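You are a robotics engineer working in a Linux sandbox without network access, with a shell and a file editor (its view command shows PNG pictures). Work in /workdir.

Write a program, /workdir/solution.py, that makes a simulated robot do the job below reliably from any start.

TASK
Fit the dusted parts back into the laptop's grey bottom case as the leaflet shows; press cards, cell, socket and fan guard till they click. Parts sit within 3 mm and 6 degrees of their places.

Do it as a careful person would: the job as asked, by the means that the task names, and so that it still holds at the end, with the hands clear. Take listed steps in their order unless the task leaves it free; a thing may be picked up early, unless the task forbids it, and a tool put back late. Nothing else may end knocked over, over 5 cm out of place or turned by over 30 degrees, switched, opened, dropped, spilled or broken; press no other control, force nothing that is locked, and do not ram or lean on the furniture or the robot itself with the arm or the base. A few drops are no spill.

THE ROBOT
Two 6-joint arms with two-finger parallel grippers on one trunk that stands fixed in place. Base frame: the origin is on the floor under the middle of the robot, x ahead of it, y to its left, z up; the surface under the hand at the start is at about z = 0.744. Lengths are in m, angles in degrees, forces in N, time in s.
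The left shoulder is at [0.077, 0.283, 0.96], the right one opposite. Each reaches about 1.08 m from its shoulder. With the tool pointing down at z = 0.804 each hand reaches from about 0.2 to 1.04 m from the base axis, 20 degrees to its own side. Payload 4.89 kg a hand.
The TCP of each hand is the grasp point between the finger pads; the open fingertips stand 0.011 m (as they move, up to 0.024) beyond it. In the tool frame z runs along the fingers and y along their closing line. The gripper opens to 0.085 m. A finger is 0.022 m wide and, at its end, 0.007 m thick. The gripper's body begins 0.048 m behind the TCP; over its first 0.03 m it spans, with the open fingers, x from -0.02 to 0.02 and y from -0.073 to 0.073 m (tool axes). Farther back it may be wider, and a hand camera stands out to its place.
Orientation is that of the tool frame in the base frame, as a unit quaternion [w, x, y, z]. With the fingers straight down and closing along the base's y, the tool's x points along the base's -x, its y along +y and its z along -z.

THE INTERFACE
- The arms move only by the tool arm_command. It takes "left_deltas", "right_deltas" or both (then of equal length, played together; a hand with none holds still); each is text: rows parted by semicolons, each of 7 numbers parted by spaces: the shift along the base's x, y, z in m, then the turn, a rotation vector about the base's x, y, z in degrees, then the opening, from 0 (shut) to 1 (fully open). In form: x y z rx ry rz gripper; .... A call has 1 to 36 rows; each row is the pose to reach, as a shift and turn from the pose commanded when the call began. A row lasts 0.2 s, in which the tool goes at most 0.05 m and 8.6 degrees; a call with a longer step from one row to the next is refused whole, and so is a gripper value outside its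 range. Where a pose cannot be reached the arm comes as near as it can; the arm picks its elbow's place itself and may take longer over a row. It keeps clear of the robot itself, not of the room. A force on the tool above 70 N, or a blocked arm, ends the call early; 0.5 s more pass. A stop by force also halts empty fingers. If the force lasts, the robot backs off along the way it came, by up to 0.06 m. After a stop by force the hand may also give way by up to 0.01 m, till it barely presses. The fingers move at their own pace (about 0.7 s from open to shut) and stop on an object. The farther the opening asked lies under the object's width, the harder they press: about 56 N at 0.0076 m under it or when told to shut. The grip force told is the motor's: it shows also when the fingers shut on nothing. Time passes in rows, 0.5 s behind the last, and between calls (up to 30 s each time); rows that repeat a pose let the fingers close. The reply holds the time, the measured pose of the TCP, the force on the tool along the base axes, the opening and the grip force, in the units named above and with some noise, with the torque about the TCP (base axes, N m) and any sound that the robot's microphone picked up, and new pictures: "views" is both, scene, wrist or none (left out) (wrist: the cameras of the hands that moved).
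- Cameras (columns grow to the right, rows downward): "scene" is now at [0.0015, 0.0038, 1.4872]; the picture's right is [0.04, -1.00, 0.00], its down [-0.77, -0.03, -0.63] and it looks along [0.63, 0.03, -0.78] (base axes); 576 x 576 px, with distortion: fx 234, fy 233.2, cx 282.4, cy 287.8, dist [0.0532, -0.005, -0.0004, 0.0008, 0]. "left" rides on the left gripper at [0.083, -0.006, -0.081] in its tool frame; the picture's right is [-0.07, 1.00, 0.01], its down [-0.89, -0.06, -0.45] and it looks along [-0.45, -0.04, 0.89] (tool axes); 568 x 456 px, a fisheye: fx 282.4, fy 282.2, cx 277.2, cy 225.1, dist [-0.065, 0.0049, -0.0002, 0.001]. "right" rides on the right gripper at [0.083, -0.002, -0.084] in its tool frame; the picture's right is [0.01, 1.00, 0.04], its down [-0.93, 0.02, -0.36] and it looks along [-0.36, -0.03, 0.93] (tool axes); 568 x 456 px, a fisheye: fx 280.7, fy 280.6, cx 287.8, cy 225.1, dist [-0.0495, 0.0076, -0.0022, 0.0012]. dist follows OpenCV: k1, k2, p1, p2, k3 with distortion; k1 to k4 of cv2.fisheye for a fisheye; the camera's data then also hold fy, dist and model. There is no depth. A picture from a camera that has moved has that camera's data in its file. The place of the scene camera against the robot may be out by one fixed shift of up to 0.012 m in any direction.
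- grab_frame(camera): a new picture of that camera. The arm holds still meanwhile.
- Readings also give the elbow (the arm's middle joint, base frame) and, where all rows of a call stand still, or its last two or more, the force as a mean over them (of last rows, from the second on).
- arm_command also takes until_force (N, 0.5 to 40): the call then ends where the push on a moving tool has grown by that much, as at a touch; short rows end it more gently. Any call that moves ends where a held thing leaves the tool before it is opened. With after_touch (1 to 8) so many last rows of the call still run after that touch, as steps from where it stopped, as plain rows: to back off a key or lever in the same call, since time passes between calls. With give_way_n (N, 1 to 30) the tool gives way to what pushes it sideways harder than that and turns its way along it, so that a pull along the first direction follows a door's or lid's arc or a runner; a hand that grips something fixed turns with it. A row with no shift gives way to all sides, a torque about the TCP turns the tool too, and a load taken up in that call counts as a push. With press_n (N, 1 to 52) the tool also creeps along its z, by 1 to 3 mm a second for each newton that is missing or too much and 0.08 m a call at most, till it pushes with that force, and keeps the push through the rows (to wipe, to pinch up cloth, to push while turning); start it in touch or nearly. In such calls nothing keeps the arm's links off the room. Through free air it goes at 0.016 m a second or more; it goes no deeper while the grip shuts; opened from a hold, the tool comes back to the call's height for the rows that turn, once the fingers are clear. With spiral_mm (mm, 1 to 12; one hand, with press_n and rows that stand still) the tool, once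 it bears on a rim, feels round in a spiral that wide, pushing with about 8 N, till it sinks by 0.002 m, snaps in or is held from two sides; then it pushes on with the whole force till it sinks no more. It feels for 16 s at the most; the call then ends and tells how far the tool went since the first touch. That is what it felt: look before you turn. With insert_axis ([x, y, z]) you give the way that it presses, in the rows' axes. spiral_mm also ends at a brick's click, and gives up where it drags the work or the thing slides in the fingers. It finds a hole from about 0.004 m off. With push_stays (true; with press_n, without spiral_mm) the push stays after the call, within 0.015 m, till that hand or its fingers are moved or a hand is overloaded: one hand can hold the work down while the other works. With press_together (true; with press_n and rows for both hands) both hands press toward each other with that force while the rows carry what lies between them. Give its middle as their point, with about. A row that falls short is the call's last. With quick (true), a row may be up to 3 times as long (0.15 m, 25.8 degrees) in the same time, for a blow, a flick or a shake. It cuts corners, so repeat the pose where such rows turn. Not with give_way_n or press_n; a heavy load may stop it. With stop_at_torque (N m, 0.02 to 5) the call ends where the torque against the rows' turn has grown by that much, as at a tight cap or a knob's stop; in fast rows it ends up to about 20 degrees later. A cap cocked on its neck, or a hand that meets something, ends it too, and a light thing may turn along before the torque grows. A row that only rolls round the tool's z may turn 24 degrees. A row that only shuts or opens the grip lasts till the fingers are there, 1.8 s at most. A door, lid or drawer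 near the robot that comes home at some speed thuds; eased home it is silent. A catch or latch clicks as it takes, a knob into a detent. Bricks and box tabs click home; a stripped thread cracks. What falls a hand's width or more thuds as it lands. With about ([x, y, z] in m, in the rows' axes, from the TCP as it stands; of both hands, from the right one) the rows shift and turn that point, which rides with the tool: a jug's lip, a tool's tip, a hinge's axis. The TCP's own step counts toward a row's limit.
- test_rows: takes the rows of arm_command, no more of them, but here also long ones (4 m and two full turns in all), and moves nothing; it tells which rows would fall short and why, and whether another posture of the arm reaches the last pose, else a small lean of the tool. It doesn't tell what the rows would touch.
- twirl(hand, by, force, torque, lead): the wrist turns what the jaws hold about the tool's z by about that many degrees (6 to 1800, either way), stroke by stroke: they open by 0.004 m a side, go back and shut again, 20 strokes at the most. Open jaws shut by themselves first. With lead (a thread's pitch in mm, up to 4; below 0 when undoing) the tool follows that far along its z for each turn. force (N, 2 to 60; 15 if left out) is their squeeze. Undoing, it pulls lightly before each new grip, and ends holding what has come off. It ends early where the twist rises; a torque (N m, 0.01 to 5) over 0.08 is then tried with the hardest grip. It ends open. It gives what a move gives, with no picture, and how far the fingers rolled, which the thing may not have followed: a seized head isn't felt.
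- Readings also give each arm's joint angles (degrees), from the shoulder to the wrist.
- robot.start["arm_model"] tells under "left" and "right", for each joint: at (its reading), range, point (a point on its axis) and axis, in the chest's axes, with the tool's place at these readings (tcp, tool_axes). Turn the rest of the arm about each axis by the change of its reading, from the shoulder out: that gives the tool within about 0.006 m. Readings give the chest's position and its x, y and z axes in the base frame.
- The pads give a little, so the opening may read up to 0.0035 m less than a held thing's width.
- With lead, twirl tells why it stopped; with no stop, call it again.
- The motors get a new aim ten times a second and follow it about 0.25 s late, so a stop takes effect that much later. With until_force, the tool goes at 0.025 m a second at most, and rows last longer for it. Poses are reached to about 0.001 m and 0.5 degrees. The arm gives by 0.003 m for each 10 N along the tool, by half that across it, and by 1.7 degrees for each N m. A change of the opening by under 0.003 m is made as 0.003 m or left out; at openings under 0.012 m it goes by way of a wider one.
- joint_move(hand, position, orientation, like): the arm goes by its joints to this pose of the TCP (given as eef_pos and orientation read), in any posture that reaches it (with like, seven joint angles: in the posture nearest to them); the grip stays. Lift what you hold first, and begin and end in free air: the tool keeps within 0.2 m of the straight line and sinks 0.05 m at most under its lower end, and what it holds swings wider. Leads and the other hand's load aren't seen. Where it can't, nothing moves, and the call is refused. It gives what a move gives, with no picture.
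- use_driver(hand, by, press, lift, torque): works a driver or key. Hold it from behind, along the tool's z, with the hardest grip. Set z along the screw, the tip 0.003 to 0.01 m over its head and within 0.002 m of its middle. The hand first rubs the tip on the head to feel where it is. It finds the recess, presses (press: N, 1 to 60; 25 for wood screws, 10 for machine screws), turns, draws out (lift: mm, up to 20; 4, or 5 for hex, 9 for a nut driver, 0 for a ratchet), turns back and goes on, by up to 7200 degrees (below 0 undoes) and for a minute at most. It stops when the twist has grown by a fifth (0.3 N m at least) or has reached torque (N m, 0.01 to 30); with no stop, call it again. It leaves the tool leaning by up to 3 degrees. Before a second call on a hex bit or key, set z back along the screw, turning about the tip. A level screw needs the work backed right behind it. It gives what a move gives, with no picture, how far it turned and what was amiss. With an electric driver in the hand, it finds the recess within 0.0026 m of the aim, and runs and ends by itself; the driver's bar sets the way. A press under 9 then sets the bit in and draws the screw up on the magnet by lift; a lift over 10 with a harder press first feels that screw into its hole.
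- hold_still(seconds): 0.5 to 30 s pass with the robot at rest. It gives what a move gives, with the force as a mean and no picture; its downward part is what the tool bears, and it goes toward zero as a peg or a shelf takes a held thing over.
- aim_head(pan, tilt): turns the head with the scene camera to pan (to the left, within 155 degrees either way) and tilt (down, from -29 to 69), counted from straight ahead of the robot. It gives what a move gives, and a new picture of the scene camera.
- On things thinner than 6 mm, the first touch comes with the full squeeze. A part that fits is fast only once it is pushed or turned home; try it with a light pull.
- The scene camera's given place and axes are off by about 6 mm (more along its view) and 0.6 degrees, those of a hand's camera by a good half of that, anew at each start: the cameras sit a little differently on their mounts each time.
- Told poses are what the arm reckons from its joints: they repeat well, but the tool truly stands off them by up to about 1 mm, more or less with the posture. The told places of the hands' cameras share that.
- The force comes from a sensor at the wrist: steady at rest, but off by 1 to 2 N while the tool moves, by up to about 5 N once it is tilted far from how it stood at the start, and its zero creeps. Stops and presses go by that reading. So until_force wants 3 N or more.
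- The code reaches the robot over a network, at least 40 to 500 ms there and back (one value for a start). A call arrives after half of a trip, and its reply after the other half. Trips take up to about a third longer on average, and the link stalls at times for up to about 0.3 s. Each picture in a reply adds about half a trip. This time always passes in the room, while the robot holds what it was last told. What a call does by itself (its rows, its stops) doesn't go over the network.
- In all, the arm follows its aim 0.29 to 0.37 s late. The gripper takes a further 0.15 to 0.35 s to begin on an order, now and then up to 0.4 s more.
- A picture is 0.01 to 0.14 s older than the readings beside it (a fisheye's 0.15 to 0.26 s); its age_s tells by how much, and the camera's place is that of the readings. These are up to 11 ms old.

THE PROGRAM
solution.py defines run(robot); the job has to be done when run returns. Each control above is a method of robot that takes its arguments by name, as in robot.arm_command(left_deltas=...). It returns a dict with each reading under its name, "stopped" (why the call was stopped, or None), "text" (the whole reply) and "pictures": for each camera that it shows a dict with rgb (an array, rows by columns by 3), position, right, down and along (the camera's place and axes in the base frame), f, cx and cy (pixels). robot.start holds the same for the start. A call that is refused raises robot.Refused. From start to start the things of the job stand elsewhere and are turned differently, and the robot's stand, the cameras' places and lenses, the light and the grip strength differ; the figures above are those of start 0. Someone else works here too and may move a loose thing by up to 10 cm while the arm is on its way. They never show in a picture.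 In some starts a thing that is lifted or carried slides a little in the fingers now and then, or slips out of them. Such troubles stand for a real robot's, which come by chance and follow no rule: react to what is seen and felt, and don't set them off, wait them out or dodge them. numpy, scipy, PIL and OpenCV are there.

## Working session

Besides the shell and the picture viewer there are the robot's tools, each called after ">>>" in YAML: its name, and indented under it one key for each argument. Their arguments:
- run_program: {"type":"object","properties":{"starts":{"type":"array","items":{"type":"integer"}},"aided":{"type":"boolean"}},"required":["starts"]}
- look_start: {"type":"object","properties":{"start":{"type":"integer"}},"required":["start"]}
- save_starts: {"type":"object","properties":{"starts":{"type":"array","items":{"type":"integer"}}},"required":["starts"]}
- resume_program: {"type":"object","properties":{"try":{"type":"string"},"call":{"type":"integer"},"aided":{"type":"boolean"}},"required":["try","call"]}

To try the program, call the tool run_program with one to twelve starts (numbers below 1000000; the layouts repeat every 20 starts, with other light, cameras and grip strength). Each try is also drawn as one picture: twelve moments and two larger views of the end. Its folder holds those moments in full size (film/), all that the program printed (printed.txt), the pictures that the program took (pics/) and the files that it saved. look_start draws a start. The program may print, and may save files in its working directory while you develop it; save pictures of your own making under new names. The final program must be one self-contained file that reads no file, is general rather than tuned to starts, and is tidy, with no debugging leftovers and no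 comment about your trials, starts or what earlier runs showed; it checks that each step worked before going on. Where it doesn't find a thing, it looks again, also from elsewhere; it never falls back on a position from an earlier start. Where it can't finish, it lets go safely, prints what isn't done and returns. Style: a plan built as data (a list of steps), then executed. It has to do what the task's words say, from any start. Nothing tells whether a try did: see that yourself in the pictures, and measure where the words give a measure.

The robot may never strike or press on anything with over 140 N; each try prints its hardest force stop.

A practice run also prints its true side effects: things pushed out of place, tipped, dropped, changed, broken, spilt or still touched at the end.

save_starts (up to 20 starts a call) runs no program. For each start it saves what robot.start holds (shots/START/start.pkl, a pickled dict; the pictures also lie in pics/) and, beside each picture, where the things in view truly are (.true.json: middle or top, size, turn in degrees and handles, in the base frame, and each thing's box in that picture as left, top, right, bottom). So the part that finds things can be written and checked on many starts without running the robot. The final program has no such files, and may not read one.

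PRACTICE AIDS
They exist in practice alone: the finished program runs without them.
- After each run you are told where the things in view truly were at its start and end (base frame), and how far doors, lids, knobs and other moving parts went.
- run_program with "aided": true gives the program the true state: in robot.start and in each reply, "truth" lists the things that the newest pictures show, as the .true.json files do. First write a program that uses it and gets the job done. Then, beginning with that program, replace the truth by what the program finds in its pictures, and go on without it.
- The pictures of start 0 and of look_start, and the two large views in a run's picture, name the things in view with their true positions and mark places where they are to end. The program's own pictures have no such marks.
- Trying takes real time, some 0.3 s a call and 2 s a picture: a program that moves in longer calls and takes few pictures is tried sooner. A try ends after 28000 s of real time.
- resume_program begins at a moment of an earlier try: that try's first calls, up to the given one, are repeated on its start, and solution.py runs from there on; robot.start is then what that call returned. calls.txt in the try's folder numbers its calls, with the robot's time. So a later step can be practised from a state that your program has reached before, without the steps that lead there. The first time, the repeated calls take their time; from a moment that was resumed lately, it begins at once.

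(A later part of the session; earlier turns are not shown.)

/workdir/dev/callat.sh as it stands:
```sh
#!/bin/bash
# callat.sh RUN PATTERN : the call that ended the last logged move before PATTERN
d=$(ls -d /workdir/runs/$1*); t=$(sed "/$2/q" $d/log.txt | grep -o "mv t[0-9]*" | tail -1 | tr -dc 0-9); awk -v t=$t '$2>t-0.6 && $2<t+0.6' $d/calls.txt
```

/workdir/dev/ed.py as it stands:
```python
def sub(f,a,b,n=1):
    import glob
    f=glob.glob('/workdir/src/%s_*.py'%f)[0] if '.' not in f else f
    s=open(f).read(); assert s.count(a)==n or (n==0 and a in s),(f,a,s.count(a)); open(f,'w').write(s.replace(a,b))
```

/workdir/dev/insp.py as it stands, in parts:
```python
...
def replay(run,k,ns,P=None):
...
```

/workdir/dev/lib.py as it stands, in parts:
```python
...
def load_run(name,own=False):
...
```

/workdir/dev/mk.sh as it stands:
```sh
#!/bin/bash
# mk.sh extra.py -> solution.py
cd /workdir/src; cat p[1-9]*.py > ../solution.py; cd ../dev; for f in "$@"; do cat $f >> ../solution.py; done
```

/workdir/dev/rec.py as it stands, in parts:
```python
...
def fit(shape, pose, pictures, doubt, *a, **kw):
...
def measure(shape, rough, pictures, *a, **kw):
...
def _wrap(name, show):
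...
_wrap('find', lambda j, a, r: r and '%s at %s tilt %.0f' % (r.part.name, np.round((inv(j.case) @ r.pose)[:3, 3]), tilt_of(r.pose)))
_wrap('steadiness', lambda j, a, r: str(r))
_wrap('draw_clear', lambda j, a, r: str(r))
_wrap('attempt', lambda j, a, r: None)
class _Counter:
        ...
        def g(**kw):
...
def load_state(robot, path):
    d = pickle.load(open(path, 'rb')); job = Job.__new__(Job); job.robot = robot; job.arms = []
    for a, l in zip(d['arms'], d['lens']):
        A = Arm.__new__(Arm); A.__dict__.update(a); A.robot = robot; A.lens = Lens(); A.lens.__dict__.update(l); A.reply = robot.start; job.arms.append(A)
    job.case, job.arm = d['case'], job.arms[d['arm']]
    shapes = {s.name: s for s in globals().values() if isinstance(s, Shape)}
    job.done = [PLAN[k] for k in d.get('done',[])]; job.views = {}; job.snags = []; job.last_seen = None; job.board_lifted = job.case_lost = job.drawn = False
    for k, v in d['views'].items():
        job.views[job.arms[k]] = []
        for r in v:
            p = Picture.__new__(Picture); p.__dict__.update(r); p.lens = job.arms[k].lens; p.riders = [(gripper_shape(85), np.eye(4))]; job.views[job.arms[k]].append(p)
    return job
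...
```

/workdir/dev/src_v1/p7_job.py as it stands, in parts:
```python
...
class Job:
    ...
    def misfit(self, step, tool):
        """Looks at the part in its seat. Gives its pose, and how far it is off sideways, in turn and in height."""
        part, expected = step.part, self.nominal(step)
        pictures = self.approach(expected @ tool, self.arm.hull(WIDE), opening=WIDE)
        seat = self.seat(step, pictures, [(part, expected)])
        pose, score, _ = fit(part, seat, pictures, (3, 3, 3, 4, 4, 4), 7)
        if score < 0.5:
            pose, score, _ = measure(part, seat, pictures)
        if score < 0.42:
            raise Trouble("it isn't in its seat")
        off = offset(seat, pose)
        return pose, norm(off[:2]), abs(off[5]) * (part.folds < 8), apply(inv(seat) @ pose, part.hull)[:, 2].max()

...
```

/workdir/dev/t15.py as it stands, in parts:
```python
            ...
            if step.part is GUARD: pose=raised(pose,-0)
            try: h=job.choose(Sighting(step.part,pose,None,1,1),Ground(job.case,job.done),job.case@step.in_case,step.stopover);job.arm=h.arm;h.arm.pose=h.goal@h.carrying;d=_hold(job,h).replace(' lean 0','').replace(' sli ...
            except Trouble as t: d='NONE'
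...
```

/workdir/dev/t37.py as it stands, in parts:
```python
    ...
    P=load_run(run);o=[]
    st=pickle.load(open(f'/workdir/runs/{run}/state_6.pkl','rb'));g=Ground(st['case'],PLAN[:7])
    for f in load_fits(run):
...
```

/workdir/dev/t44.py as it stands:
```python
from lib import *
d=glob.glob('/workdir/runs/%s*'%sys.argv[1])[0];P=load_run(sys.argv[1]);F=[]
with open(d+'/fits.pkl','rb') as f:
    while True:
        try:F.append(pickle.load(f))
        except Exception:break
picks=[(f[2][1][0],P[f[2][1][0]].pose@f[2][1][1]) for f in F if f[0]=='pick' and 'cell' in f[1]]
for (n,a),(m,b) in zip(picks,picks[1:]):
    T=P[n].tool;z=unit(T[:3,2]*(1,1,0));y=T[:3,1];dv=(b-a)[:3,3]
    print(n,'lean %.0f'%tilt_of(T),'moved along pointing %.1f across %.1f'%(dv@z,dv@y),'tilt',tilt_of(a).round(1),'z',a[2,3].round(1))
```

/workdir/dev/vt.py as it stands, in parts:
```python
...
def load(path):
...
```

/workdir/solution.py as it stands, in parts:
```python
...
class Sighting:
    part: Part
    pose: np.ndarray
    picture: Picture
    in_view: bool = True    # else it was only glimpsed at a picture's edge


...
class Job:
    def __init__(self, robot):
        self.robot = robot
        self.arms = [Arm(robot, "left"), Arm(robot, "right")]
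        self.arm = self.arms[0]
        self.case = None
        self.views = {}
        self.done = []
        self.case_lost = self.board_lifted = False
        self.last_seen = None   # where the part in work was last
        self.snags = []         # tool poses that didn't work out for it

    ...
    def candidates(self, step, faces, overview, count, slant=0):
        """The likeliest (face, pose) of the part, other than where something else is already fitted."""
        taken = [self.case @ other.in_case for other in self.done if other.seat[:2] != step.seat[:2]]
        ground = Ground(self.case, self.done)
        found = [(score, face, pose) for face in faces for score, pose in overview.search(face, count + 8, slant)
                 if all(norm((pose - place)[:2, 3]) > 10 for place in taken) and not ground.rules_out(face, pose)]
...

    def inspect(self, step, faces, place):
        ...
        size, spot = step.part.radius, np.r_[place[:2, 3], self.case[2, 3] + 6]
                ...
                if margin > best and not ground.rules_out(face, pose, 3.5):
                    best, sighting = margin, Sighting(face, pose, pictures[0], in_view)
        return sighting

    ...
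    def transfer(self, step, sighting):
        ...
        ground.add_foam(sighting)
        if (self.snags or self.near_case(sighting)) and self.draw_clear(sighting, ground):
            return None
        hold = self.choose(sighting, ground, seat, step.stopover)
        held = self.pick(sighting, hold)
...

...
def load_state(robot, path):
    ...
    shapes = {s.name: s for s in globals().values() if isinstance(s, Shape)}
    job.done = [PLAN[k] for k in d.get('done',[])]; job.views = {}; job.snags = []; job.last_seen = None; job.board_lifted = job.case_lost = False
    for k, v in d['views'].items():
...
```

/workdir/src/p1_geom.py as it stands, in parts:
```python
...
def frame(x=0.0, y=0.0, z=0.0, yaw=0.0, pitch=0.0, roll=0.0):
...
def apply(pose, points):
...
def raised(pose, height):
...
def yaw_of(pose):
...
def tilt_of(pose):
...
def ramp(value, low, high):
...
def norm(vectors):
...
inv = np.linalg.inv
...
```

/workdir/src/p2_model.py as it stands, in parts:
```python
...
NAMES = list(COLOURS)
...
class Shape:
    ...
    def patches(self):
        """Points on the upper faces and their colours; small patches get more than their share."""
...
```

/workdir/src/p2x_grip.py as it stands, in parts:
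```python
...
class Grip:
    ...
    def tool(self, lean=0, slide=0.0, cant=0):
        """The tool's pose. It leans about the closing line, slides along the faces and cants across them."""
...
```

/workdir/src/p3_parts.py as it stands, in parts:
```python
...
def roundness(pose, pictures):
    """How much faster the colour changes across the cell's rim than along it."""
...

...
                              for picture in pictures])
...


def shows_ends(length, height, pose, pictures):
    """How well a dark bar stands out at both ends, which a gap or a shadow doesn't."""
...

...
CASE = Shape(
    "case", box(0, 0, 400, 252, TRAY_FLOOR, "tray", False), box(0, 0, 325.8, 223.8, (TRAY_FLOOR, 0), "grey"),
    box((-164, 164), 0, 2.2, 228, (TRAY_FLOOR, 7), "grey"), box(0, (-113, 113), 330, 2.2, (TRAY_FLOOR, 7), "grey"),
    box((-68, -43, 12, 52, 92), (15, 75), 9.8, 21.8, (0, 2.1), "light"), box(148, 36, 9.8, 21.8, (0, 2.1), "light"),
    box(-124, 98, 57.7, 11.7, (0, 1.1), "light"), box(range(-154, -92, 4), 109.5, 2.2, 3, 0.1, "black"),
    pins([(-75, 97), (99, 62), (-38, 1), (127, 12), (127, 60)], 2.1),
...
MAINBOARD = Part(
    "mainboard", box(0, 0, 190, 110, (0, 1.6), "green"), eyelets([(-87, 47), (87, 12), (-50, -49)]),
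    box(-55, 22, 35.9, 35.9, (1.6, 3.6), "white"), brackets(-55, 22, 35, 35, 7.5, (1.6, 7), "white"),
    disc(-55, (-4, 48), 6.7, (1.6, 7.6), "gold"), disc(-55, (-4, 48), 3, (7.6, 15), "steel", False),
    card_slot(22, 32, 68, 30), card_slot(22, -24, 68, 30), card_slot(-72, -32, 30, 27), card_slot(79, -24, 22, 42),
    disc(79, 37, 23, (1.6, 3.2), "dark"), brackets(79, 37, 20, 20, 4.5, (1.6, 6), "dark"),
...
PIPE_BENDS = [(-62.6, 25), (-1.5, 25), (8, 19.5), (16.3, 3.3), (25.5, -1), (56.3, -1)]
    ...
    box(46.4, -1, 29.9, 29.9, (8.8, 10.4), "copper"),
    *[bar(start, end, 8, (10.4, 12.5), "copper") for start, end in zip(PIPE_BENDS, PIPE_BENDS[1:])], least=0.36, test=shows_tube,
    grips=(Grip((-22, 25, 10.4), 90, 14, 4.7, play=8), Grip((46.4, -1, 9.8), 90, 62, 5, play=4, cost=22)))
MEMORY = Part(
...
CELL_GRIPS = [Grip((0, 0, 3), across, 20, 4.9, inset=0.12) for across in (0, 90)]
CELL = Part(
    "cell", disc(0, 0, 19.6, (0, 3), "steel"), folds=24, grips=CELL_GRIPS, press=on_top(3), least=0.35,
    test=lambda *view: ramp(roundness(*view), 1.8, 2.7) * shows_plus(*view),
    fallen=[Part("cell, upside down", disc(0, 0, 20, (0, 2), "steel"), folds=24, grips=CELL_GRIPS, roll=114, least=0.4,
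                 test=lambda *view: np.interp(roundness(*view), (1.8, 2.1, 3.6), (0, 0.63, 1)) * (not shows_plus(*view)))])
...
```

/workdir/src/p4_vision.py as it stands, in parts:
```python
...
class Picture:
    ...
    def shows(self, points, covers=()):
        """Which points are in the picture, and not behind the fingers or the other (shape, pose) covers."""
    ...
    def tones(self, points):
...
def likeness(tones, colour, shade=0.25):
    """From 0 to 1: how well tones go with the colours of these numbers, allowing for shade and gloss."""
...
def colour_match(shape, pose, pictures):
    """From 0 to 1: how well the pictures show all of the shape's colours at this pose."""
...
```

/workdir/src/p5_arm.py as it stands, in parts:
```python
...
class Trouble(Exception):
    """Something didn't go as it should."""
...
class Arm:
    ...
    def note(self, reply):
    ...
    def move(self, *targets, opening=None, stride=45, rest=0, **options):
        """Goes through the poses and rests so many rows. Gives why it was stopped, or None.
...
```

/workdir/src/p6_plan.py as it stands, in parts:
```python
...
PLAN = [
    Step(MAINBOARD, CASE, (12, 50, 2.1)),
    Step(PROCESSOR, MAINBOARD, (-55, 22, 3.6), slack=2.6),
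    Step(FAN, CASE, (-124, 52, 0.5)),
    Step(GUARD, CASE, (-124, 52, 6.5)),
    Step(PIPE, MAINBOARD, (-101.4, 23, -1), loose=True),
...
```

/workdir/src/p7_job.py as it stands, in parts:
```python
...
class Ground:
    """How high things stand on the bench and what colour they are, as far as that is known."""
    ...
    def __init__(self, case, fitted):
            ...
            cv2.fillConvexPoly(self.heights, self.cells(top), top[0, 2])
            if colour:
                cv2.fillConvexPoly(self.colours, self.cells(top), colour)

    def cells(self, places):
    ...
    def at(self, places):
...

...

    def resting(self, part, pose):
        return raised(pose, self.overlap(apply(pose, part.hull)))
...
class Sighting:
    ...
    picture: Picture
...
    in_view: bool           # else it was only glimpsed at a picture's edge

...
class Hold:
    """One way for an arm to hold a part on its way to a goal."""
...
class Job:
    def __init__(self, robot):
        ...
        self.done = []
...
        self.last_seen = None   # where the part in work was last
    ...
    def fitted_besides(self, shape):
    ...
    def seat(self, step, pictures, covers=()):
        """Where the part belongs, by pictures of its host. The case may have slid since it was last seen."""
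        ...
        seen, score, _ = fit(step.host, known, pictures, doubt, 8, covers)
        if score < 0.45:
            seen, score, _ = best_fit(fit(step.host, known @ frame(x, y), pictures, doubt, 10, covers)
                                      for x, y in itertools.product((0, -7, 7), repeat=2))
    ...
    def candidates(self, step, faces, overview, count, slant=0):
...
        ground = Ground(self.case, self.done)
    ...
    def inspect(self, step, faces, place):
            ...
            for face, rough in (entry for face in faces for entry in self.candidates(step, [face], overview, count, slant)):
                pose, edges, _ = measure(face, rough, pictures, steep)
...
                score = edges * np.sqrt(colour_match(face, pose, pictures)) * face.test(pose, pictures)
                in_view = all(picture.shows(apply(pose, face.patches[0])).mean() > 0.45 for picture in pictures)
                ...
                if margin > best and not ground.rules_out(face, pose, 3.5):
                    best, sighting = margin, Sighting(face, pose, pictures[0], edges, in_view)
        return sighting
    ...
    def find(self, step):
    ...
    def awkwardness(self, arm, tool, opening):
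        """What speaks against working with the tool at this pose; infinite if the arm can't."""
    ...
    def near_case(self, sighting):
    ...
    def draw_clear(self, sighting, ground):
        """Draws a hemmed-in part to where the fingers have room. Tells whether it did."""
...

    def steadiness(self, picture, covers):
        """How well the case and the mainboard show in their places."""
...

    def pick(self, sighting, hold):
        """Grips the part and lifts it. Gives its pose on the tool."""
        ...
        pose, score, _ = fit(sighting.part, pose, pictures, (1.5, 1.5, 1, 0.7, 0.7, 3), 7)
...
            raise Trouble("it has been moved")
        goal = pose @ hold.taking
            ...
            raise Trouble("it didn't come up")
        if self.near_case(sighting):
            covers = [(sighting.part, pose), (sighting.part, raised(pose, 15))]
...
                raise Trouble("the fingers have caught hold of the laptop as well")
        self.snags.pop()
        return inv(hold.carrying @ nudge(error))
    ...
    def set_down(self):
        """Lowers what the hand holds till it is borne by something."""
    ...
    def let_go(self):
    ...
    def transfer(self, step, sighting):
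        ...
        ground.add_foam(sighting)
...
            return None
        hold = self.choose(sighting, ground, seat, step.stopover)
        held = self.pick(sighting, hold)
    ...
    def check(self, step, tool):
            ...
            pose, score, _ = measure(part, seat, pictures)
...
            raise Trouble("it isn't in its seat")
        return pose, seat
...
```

View /workdir/v/a.png

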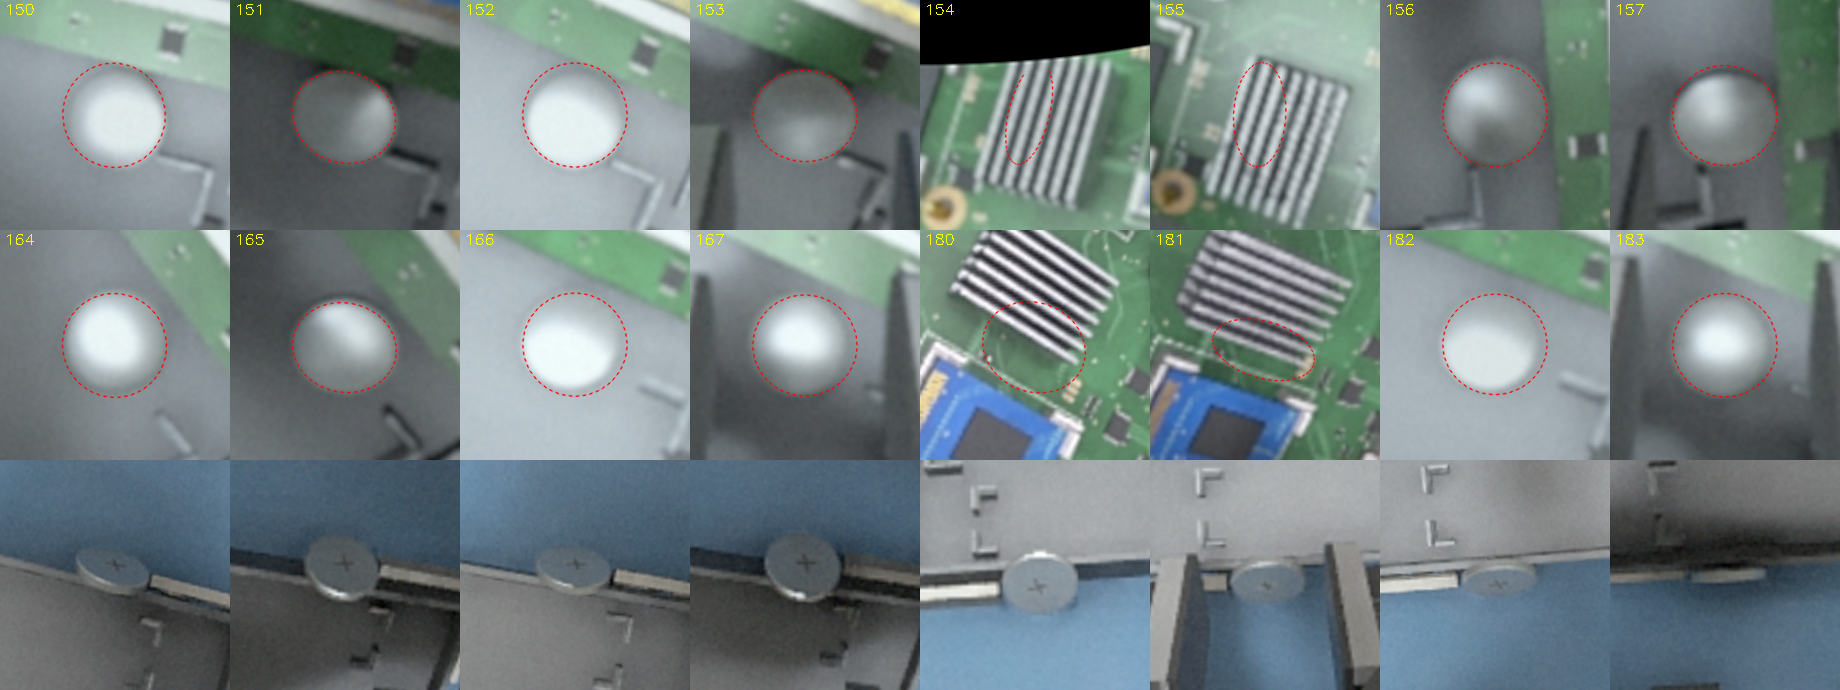

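```bash
cd /workdir/dev; cat > e1.py <<'E'
from ed import sub
# draw only inside the case, never twice running
sub('p7','''        if (self.snags or self.near_case(sighting)) and self.draw_clear(sighting, ground):
            return None
''','''        self.drawn = not self.drawn and ground.bed(sighting.part, sighting.pose) == 0 and self.draw_clear(sighting, ground)
        if self.drawn:
            return None
''')
sub('p7','self.case_lost = self.board_lifted = False','self.case_lost = self.board_lifted = self.drawn = False')
sub('/workdir/dev/rec.py',"job.board_lifted = job.case_lost = False","job.board_lifted = job.case_lost = job.drawn = False")
sub('p7','''    def resting(self, part, pose):''','''    def bed(self, part, pose):
        """The height of what a part in the case lies flat on, or None if it may lean on something."""
        heights = self.at(apply(inv(self.case) @ pose, part.patches[0] * (0.9, 0.9, 0)))
        return heights[0] if np.ptp(heights) == 0 and 0 <= heights[0] > (pose - self.case)[2, 3] - 5 else None

    def resting(self, part, pose):''')
sub('p7','''                pose, edges, _ = measure(face, rough, pictures, steep)
''','''                pose, edges, _ = measure(face, rough, pictures, steep)
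                if ground.bed(face, pose) is not None:
                    flat = frame(*pose[:2, 3], self.case[2, 3] + ground.bed(face, pose) + 0.3, yaw_of(pose))
                    flat, fair, _ = fit(face, flat, pictures, (3, 3, 0.1, 0.2, 0.2, 5), 4)
                    pose = flat if fair > 0.75 * edges else pose
''')
sub('p7','Sighting(face, pose, pictures[0], in_view)','Sighting(face, pose, pictures[0], edges, in_view)')
sub('p7','''    in_view: bool = True    # else''','''    clarity: float          # how well its edges showed
    in_view: bool           # else''')
sub('p7','''        if score < 0.45:
            raise Trouble("it has been moved")''','''        if score < min(0.45, 0.6 * sighting.clarity):
            raise Trouble("it has been moved")''')
sub('p7','''        """The likeliest (face, pose) of the part, other than where something else is already fitted."""
        taken = [self.case @ other.in_case for other in self.done if other.seat[:2] != step.seat[:2]]''','''        """The likeliest (face, pose) of the part, other than where its twin is already fitted."""
        taken = [self.case @ other.in_case for other in self.done if other.part is step.part]''')
sub('p7','''            cv2.fillConvexPoly(self.colours, self.cells(top), colour)
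''','''            if colour:
                cv2.fillConvexPoly(self.colours, self.cells(top), colour)
''')
sub('p3','''def shows_ends(''','''def shows_tube(pose, pictures):
    """How well copper shows all along the heat pipe; its plate alone looks the same both ways round."""
    points = apply(pose, np.insert(np.vstack(np.linspace(PIPE_BENDS[:3], PIPE_BENDS[1:4], 8)), 2, 12.5, 1))
    matches = np.concatenate([likeness(picture.tones(points), NAMES.index("copper"), shade=0.9)[picture.shows(points)]
                              for picture in pictures])
    return ramp((matches.sum() + 1) / (len(matches) + 1), 0.2, 0.4)


def shows_ends(''')
sub('p3','''for start, end in zip(PIPE_BENDS, PIPE_BENDS[1:])],
''','''for start, end in zip(PIPE_BENDS, PIPE_BENDS[1:])], least=0.36, test=shows_tube,
''')
sub('p7','''        if score < 0.42:
            raise''','''        if score < 0.42 or not (part.press or part.test(pose, pictures)):
            raise''')
sub('/workdir/dev/t15.py','Sighting(step.part,pose,None),','Sighting(step.part,pose,None,1,1),Ground(job.case,job.done),')
E
python e1.py; cat > t45.py <<'E'
from lib import *
import lib
lib.ramp=lambda v,a,b:v
o=[]
for r in sys.argv[1:]:
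    d=glob.glob('/workdir/runs/%s*'%r)[0];P=load_run(r);F=[]
    with open(d+'/fits.pkl','rb') as f:
        while True:
            try:F.append(pickle.load(f))
            except Exception:break
    F=[f for f in F if f[1]=='heat pipe' and f[0] in('measure','check') and f[3]>.36]
    print(r[-3:],' '.join('%s%d:%d/%d'%(f[0][0],f[2][0][0],100*f[3],100*shows_tube(P[f[2][0][0]].pose@f[2][0][1],[P[n] for n,_ in f[2]])) for f in F[:14]))
E
(for r in $(cd ../runs; ls -d 050*); do python t45.py $r & done; wait)
(python insp.py 050_start149 4 89 112 & python insp.py 050_start149 11 239 & python insp.py 050_start141 7 150 154 & python insp.py 050_start141 7 164 172 & wait)
```

```text
145 m91:60/92 m91:43/5 m95:55/99 m95:45/2 m95:55/99 m95:44/2 m95:55/99 m95:45/2 m99:60/82 m99:48/12 m99:58/82 c106:57/77
143 m86:65/97 m90:62/98 m90:41/16 c99:55/78
147 m87:55/46 m87:55/46 m87:55/46 m89:55/53 m89:50/23 m89:55/53 m89:50/23 m89:55/53 m89:50/23 m93:58/85 m93:46/9 m97:61/70 m97:50/13 c104:53/44
151 m85:63/84 m85:48/3 m85:62/84 m85:62/84 m85:48/3 m89:62/90 m89:43/11 c96:53/54
140 m97:68/59 m97:45/12 m101:67/93 m101:39/2 m106:64/90 m106:40/2 m111:65/90 m111:41/2 c118:66/87
146 m98:63/86 m98:54/11 m102:64/77 m102:51/11 c109:49/58 m109:52/58
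148 m105:61/67 m105:48/5 m109:63/94 c116:49/27 m116:48/28
144 m88:67/84 m88:44/3 m92:66/62 m92:46/11 m92:66/62 m92:46/11 m92:66/62 m92:46/11 m95:64/77 m95:45/11 m95:64/77 m95:45/11 m95:65/77 m95:45/11
150 m98:67/96 m98:46/3 m102:60/96 m102:38/12 c109:62/96
141 m106:61/63 m106:50/7 m110:60/79 c117:45/57 m117:45/57 m119:54/78 m119:45/15 m119:54/78 m119:45/15 m119:54/78 m119:45/15
142 m97:61/96 m97:41/2 m101:61/97 c108:48/44 m108:49/44
149 m85:71/92 m85:47/3 m89:49/12 m89:49/12 m89:49/13 m92:50/13 m92:52/12 m92:50/13 m94:49/12 m94:50/11 m94:49/12 m100:40/3 m110:48/9 m110:49/11
150 ('cell, upside down', array([733., -80., 753.]), 0, True) 1s | 239 ('port board', array([800., -56., 762.]), 0, True) 2s | 
89 ('heat pipe', array([835.,  79., 756.]), 12, True) 2s | 112 ('heat pipe', array([835.,  78., 756.]), 12, True) 1s | 
164 ('cell, upside down', array([730., -76., 751.]), 6, True) 8s | 154 ('cell, upside down', array([735., -79., 758.]), 29, True) 7s | 
172 ('cell, upside down', array([730., -76., 750.]), 26, True) 6s | 
```

```bash
cd /workdir/dev; cat > t46.py <<'E'
from insp import *
import lib
_m=lib.measure;st=pickle.load(open(glob.glob('/workdir/runs/%s*'%sys.argv[1])[0]+'/state_6.pkl','rb'));g=Ground(st['case'],PLAN[:7])
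def m(face,rough,pictures,steep=False):
    r=_m(face,rough,pictures,steep);pose=r[0]
    if norm(pose[:2,3]-(731,-77))<8 and face.roll:
        flat=frame(*pose[:2,3],g.case[2,3]+.3,yaw_of(pose));flat,fair,_=fit(face,flat,pictures,(3,3,.1,.2,.2,5),4)
        print('  ',(inv(g.case)@pose)[:3,3].round(),'tilt %.0f e %.2f c %.2f round %.2f'%(tilt_of(pose),r[1],colour_match(face,pose,pictures),roundness(pose,pictures)),g.bed(face,pose),(inv(g.case)@flat)[:3,3].round(1),'e %.2f round %.2f'%(fair,roundness(flat,pictures)))
    return r
lib.measure=m
for n,s,t in replay(sys.argv[1],int(sys.argv[2]),map(int,sys.argv[3:])): print(n)
E
for n in 154 164 172; do python t46.py 050_start141 7 $n > /tmp/o$n & done; wait; cat /tmp/o154 /tmp/o164 /tmp/o172
```

```text
   [ 28. -16.  -3.] tilt 0 e 0.42 c 0.95 round 4.93 0.0 [ 26.6 -14.4   0.3] e 0.29 round 4.68
   [ 26. -14.   6.] tilt 29 e 0.44 c 0.94 round 3.77 None [ 27.  -14.    0.3] e 0.30 round 4.51
154
   [ 23. -19.  -2.] tilt 6 e 0.48 c 0.95 round 5.17 0.0 [ 22.4 -19.8   0.3] e 0.32 round 4.62
   [ 25. -16.  25.] tilt 4 e 0.19 c 0.95 round 2.60 None [ 23.6 -15.5   0.3] e 0.17 round 2.90
   [ 23. -19.  -2.] tilt 6 e 0.48 c 0.95 round 5.13 0.0 [ 22.4 -19.8   0.3] e 0.32 round 4.58
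164
   [ 23. -19.  -2.] tilt 6 e 0.44 c 0.95 round 5.39 0.0 [ 23.2 -18.4   0.2] e 0.28 round 4.82
   [ 19. -15.   9.] tilt 11 e 0.33 c 0.96 round 4.07 None [ 21.1 -14.6   0.3] e 0.15 round 2.79
   [ 23. -19.  -3.] tilt 26 e 0.47 c 0.95 round 5.54 0.0 [ 23.3 -18.5   0.2] e 0.29 round 4.92
172
```

```bash
cd /workdir/dev; cat > e1.py <<'E'
from ed import sub
sub('p7','''                if ground.bed(face, pose) is not None:
                    flat = frame(*pose[:2, 3], self.case[2, 3] + ground.bed(face, pose) + 0.3, yaw_of(pose))
                    flat, fair, _ = fit(face, flat, pictures, (3, 3, 0.1, 0.2, 0.2, 5), 4)
                    pose = flat if fair > 0.75 * edges else pose
''','')
sub('p7','Sighting(face, pose, pictures[0], edges, in_view)','Sighting(face, ground.settled(face, pose, pictures), pictures[0], edges, in_view)')
sub('p7','''    def resting(self, part, pose):''','''    def settled(self, part, pose, pictures):
        """The pose, laid flat if it seems to sink into its bed or to float over it."""
        bed, lowest = self.bed(part, pose), apply(inv(self.case) @ pose, part.hull)[:, 2].min()
        if bed is None or abs(lowest - bed) < 1.5:
            return pose
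        return fit(part, frame(*pose[:2, 3], self.case[2, 3] + bed, yaw_of(pose)), pictures, (3, 3, 0.1, 0.2, 0.2, 5), 4)[0]

    def resting(self, part, pose):''')
E
python e1.py; (python insp.py 050_start141 7 150 154 & python insp.py 050_start141 7 164 172 & wait); python - <<'E'
import re,glob,numpy as np
R=[]
for d in glob.glob('/workdir/runs/050*'):
    t=open(d+'/log.txt').read();v=[np.array(x.split(),float) for x in re.findall(r'STEADINESS \[(.*?)\]',t)]
    for a,b in zip(v[::2],v[1::2]): R.append(((a-(.8*b-.08)).min(),d[-3:],a,b))
R.sort(key=lambda r:r[0]);print(len(R));[print(r) for r in R[:6]]
E
python lg.py 050 bad | grep -E "DRAW|==" | sed -e 's/see#[0-9]* [0-9/]* //g' -e 's/[a-z_]*#[0-9]*([^)]*)\(s[0-9]*\)\? //g' -e 's/\[[0-9 ]*\] \[[0-9 ]*\] //g' | grep -v FAILED | cut -c1-420
```

```text
150 ('cell, upside down', array([733., -80., 753.]), 0, True) 0s | 164 ('cell, upside down', array([729., -76., 753.]), 0, True) 6s | 154 ('cell, upside down', array([735., -79., 758.]), 29, True) 6s | 
172 ('cell, upside down', array([730., -77., 753.]), 0, True) 6s | 
188
(np.float64(-0.176), '140', array([0.53, 0.  ]), array([0.5 , 0.32]))
(np.float64(-0.05600000000000001), '140', array([0.53, 0.  ]), array([0.51, 0.17]))
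(np.float64(-0.035999999999999976), '147', array([0.67, 0.14]), array([0.69, 0.32]))
(np.float64(-0.016), '142', array([0.35, 0.  ]), array([0.35, 0.12]))
(np.float64(-0.016), '144', array([0.47, 0.  ]), array([0.49, 0.12]))
(np.float64(-0.005999999999999978), '149', array([0.64, 0.21]), array([0.65, 0.37]))
== 050_start140 15 fitted 1705 s
== 050_start141 15 fitted 2051 s
wireles : @[ 121 -171 3] r w30 lean 20 **DROPPED** @[ 44 -56 4] tilt 13 b9.4 DRAW_CLEAR True @[ 44 -49 4] tilt 13 b9.1 DRAW_CLEAR True @[ 44 -49 3] tilt 13 b9.4 DRAW_CLEAR True @[ 44 -49 3] tilt 13 r w27 lean -24 slide -4 stand2.5 v2.0 snap@29/4 t=1397
== 050_start142 16 fitted 1942 s
== 050_start143 16 fitted 1894 s
== 050_start144 16 fitted 1670 s
fan gua : @[-277 -154 3] l w58 **DROPPED** @[-124 -10 3] tilt 4 DRAW_CLEAR True @[-127 -10 3] tilt 4 l w58 v1.6 snap@44/5 t=455
flash c : @[ 181 -175 3] r w22 lean -24 **DROPPED** @[121 -81 0] b8.8 DRAW_CLEAR True @[121 -75 -0] r w22 lean -24 b1.3 v1.7 snap@29/3 t=909
== 050_start145 16 fitted 2023 s
== 050_start146 16 fitted 1659 s
flash c : @[ 178 -175 3] r w42 lean -24 stand2.5 **DROPPED** @[156 11 4] tilt 19 b11.5 DRAW_CLEAR True @[151 11 4] tilt 13 b7.9 DRAW_CLEAR True @[150 12 1] tilt 4 b9.1 DRAW_CLEAR True @[147 20 2] tilt 7 r w42 lean -24 slide -5 stand2.5 b1.0 v1.8 snap@36/5 t=956
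== 050_start147 16 fitted 1471 s
battery : @[285 83 -5] r w54 **DROPPED** @[97 -7 10] tilt 3 b8.3 DRAW_CLEAR True @[92 -4 10] tilt 2 r w54 slide -12 v0.9 t=1338
== 050_start148 15 fitted 1900 s
== 050_start149 15 fitted 2372 s
cell : @[-197 -173 3] tilt 4 l w20 lean 8 stand4.2 **DROPPED** @[-125 -92 0] b9.1 DRAW_CLEAR True @[-118 -80 -0] l w20 lean 20 stand3.1 b2.6 ! the force on the tool passe **the fingers missed it** @[-124 -79 -1] b9.9 DRAW_CLEAR True @[-124 -72 -0] l w20 lean 20 stand3.1 b2.7 **the fingers missed it** @[-125 -76 -0] l w20 lean 20 stand3.1 b2.9 **the fingers missed it** @[-124 -79 0] b9.1 DRAW_CLEAR True @[-124 -72 -1]
== 050_start150 15 fitted 2146 s
== 050_start151 16 fitted 1451 s
flash c : @[ 176 -167 3] r w22 lean 24 **DROPPED** @[141 -65 3] tilt 8 b10.5 DRAW_CLEAR True @[142 -65 3] tilt 9 r w22 lean 24 slide -5 v0.3 snap@-1/1 t=764
```

```bash
cd /workdir/dev; cat > e1.py <<'E'
from ed import sub
import re
s=open('/workdir/src/p7_job.py').read();a=s.index('    def steadiness');b=s.index('    def pick(')
s=s[:a]+'''    def came_along(self, before, after, covers):
        """Whether the case or the mainboard shows in its place in the first picture and not in the second."""
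        for host, pose in [(CASE, self.case), *(entry for entry in self.fitted_besides(CASE) if entry[0] is MAINBOARD)]:
            _, scores, counts = zip(*(fit(host, pose, [picture], (1, 1, 0.1, 0.02, 0.02, 0.3), 4,
                                          [*covers, *self.fitted_besides(host)]) for picture in (before, after)))
            if min(counts) > 80 and scores[1] < 0.8 * scores[0] - 0.09:
                return True
        return False

'''+s[b:]
open('/workdir/src/p7_job.py','w').write(s)
sub('p7','''        if self.near_case(sighting):
            covers = [(sighting.part, pose), (sighting.part, raised(pose, 15))]
            if np.any(self.steadiness(arm.picture(), covers) < 0.8 * self.steadiness(pictures[-1], covers) - 0.08):
                raise Trouble("the fingers have caught hold of the laptop as well")
''','''        covers = [(sighting.part, pose), (sighting.part, raised(pose, 15))]
        if self.near_case(sighting) and self.came_along(pictures[-1], arm.picture(), covers):
            raise Trouble("the fingers have caught hold of the laptop as well")
''')
sub('/workdir/dev/rec.py',"_wrap('steadiness', lambda j, a, r: str(r))\n","")
E
python e1.py; python t44.py 050_start149; python lg.py 050_start149 cell | sed -e 's/see#[0-9]* [0-9/]* //g' -e 's/\[[0-9 ]*\] \[[0-9 ]*\] //g' | cut -c400-1200;  for r in 03 04 05; do python lg.py $r cell 2>/dev/null | sed -e 's/see#[0-9]* [0-9/]* //g' -e 's/pick#[^)]*)\(s[0-9]*\)\?//g' -e 's/@/\n@/g' ; done | grep -E "^@.*-?[0-9]+ +-?[0-9]+ +(-[0-9]+|0|1)\] [lr] w20" | sed -e 's/stand[0-9.]*//' -e 's/RELAY//' -e 's/cell, upside down at/UD/' | awk '{o=($0 ~ /missed|come up|blocked/)?"MISS":"ok"; l=0; for(i=1;i<=NF;i++) if($i=="lean") l=$(i+1); if(l<0)l=-l; print ($0 ~ /UD/)?"UD":"up",l,o}' | sort -k1,1 -k2,2n | uniq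 -c
```

```text
152 lean 4 moved along pointing -111.6 across -78.9 tilt 3.8 z 755.2
158 lean 20 moved along pointing -5.6 across 7.5 tilt 0.2 z 752.8
164 lean 20 moved along pointing 0.3 across 3.0 tilt 0.4 z 752.5
168 lean 20 moved along pointing 0.9 across -3.0 tilt 0.3 z 752.6

24 -79 0] b9.1 DRAW_CLEAR True @[-124 -72 -1] l w20 lean 20 stand3.1 pick#173(-0.2 -0.1 1.0) b2.8 v0.1 snap@-1/1 t=1108
      2 UD 0 MISS
      1 UD 16 MISS
      1 UD 24 ok
      1 UD 32 ok
      5 UD 36 MISS
      4 UD 36 ok
      7 up 0 ok
      2 up 4 MISS
      1 up 8 MISS
      2 up 8 ok
      1 up 12 MISS
      4 up 12 ok
      1 up 16 ok
      8 up 20 MISS
      6 up 20 ok
      4 up 24 MISS
      3 up 24 ok
      1 up 28 ok
      1 up 32 MISS
      1 up 40 MISS
      1 up 44 ok
```

```bash
cd /workdir/dev; ./callat.sh 050_start149 "pics \[171"; ./callat.sh 044_start112 "pics \[155"; cat > x.py <<'E'
def run(robot):
    job=load_state(_Counter(robot),'/workdir/runs/050_start149/state_6.pkl');job.arm=arm=job.arms[0]
    for a in job.arms: a.note(robot.start);a.opening=min(a.width,85)
    step=PLAN[7];job.last_seen=job.case@frame(-124,-72);out={}
    for rep in range(3):
      for lean in (30,40,20,10,0):
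        for shift in ((1.5,0,3) if lean else (0,)):
            job.snags=[]
            s=job.find(step)
            if s is None: print('lost',out);return
            pose=frame(*s.pose[:3,3],yaw_of(job.case)+rep*11);s.pose=pose;g=CELL_GRIPS[0];T=g.tool(lean,shift)
            T=min((T,T@frame(yaw=180)),key=lambda T:job.awkwardness(arm,pose@T,20))
            h=Hold(arm,g,lean,T,T,None,2+lean/15,0)
            try:
                held=job.pick(s,h);w=arm.width
                arm.move(raised(arm.pose,10));arm.move(frame(*((job.case@frame(-70,-55))-arm.pose@held)[:2,3],-10)@arm.pose,rest=5)
                r='%.1f'%arm.width if arm.holding else 'lost'
            except Trouble as t: r=str(t).split()[-2]
            out.setdefault((lean,shift),[]).append(r+'U'*(s.part is not CELL))
            job.set_down();job.last_seen=arm.pose@frame(z=24);job.let_go()
    for k in sorted(out): print(k,*out[k])
E
./mk.sh rec.py x.py
```

```text
542 1068.6 s arm_command
471 1053.0 s arm_command
```

>>> resume_program:
  try: "050_start149"
  call: 542

```text
start 149: the program ran to its end; ended at 2277 s after 677 calls; force stops 3, the hardest at 116 N; side effects: the hand isn't clear of lap cell; picture: runs/051_start149/film.png
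truly, at the start (base frame, m): dusted mainboard middle [0.868, 0.349, 0.765], turned -76.0 degrees; laptop processor middle [0.598, 0.178, 0.758], turned -112.0 degrees; copper heat pipe middle [0.698, 0.348, 0.754], turned -89.0 degrees; laptop fan middle [0.615, 0.418, 0.753], turned 120.0 degrees; laptop battery middle [0.856, -0.28, 0.754], turned 89.0 degrees; laptop disk middle [0.757, -0.204, 0.761], turned -179.0 degrees; laptop speaker middle [0.607, -0.258, 0.753], turned 106.0 degrees; laptop speaker middle [0.681, -0.334, 0.753], turned 119.0 degrees; port board middle [0.753, -0.333, 0.76], turned -89.0 degrees; steel fan guard middle [0.612, 0.308, 0.757], turned -97.0 degrees; laptop memory card middle [0.599, 0.091, 0.757], turned -95.0 degrees; laptop memory card middle [0.597, -0.002, 0.757], turned 74.0 degrees; wireless card middle [0.601, -0.083, 0.757], turned 65.0 degrees; flash card middle [0.606, -0.148, 0.757], turned -112.0 degrees; clock cell middle [0.594, 0.232, 0.757], turned -69.0 degrees; charging socket middle [0.638, -0.32, 0.754], turned 99.0 degrees
truly, at the end (base frame, m): dusted mainboard middle [0.82, 0.026, 0.762], turned -89.0 degrees; laptop processor middle [0.842, 0.081, 0.76], turned -89.0 degrees; copper heat pipe middle [0.843, 0.034, 0.764], turned 92.0 degrees; laptop fan middle [0.82, 0.161, 0.758], turned -89.0 degrees; laptop battery middle [0.856, -0.28, 0.754], turned 89.0 degrees; laptop disk middle [0.757, -0.204, 0.761], turned -179.0 degrees; laptop speaker middle [0.607, -0.258, 0.753], turned 106.0 degrees; laptop speaker middle [0.681, -0.334, 0.753], turned 119.0 degrees; port board middle [0.753, -0.333, 0.76], turned -89.0 degrees; steel fan guard middle [0.82, 0.161, 0.761], turned -89.0 degrees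; laptop memory card middle [0.852, 0.005, 0.76], turned -89.0 degrees; laptop memory card middle [0.796, 0.004, 0.76], turned -89.0 degrees; wireless card middle [0.602, -0.083, 0.757], turned 65.0 degrees; flash card middle [0.606, -0.148, 0.757], turned -112.0 degrees; clock cell middle [0.714, 0.106, 0.754], turned -30.0 degrees; charging socket middle [0.638, -0.32, 0.754], turned 99.0 degrees
(0, 0) 19.5 19.5 19.5
(10, 0) 19.5 19.5 missed
(10, 1.5) missed missed missed
(10, 3) 19.5 19.5 fingers'
(20, 0) 19.5 19.5 missed
(20, 1.5) 19.5 19.5 20.0
(20, 3) 19.5 19.5 19.5
(30, 0) 19.5 19.5 20.0
(30, 1.5) 19.5 19.5 19.5
(30, 3) 19.2 19.2 19.2
(40, 0) 19.5 19.5 20.0
(40, 1.5) 19.5 19.5 19.2
(40, 3) 18.9 18.9 18.9
```

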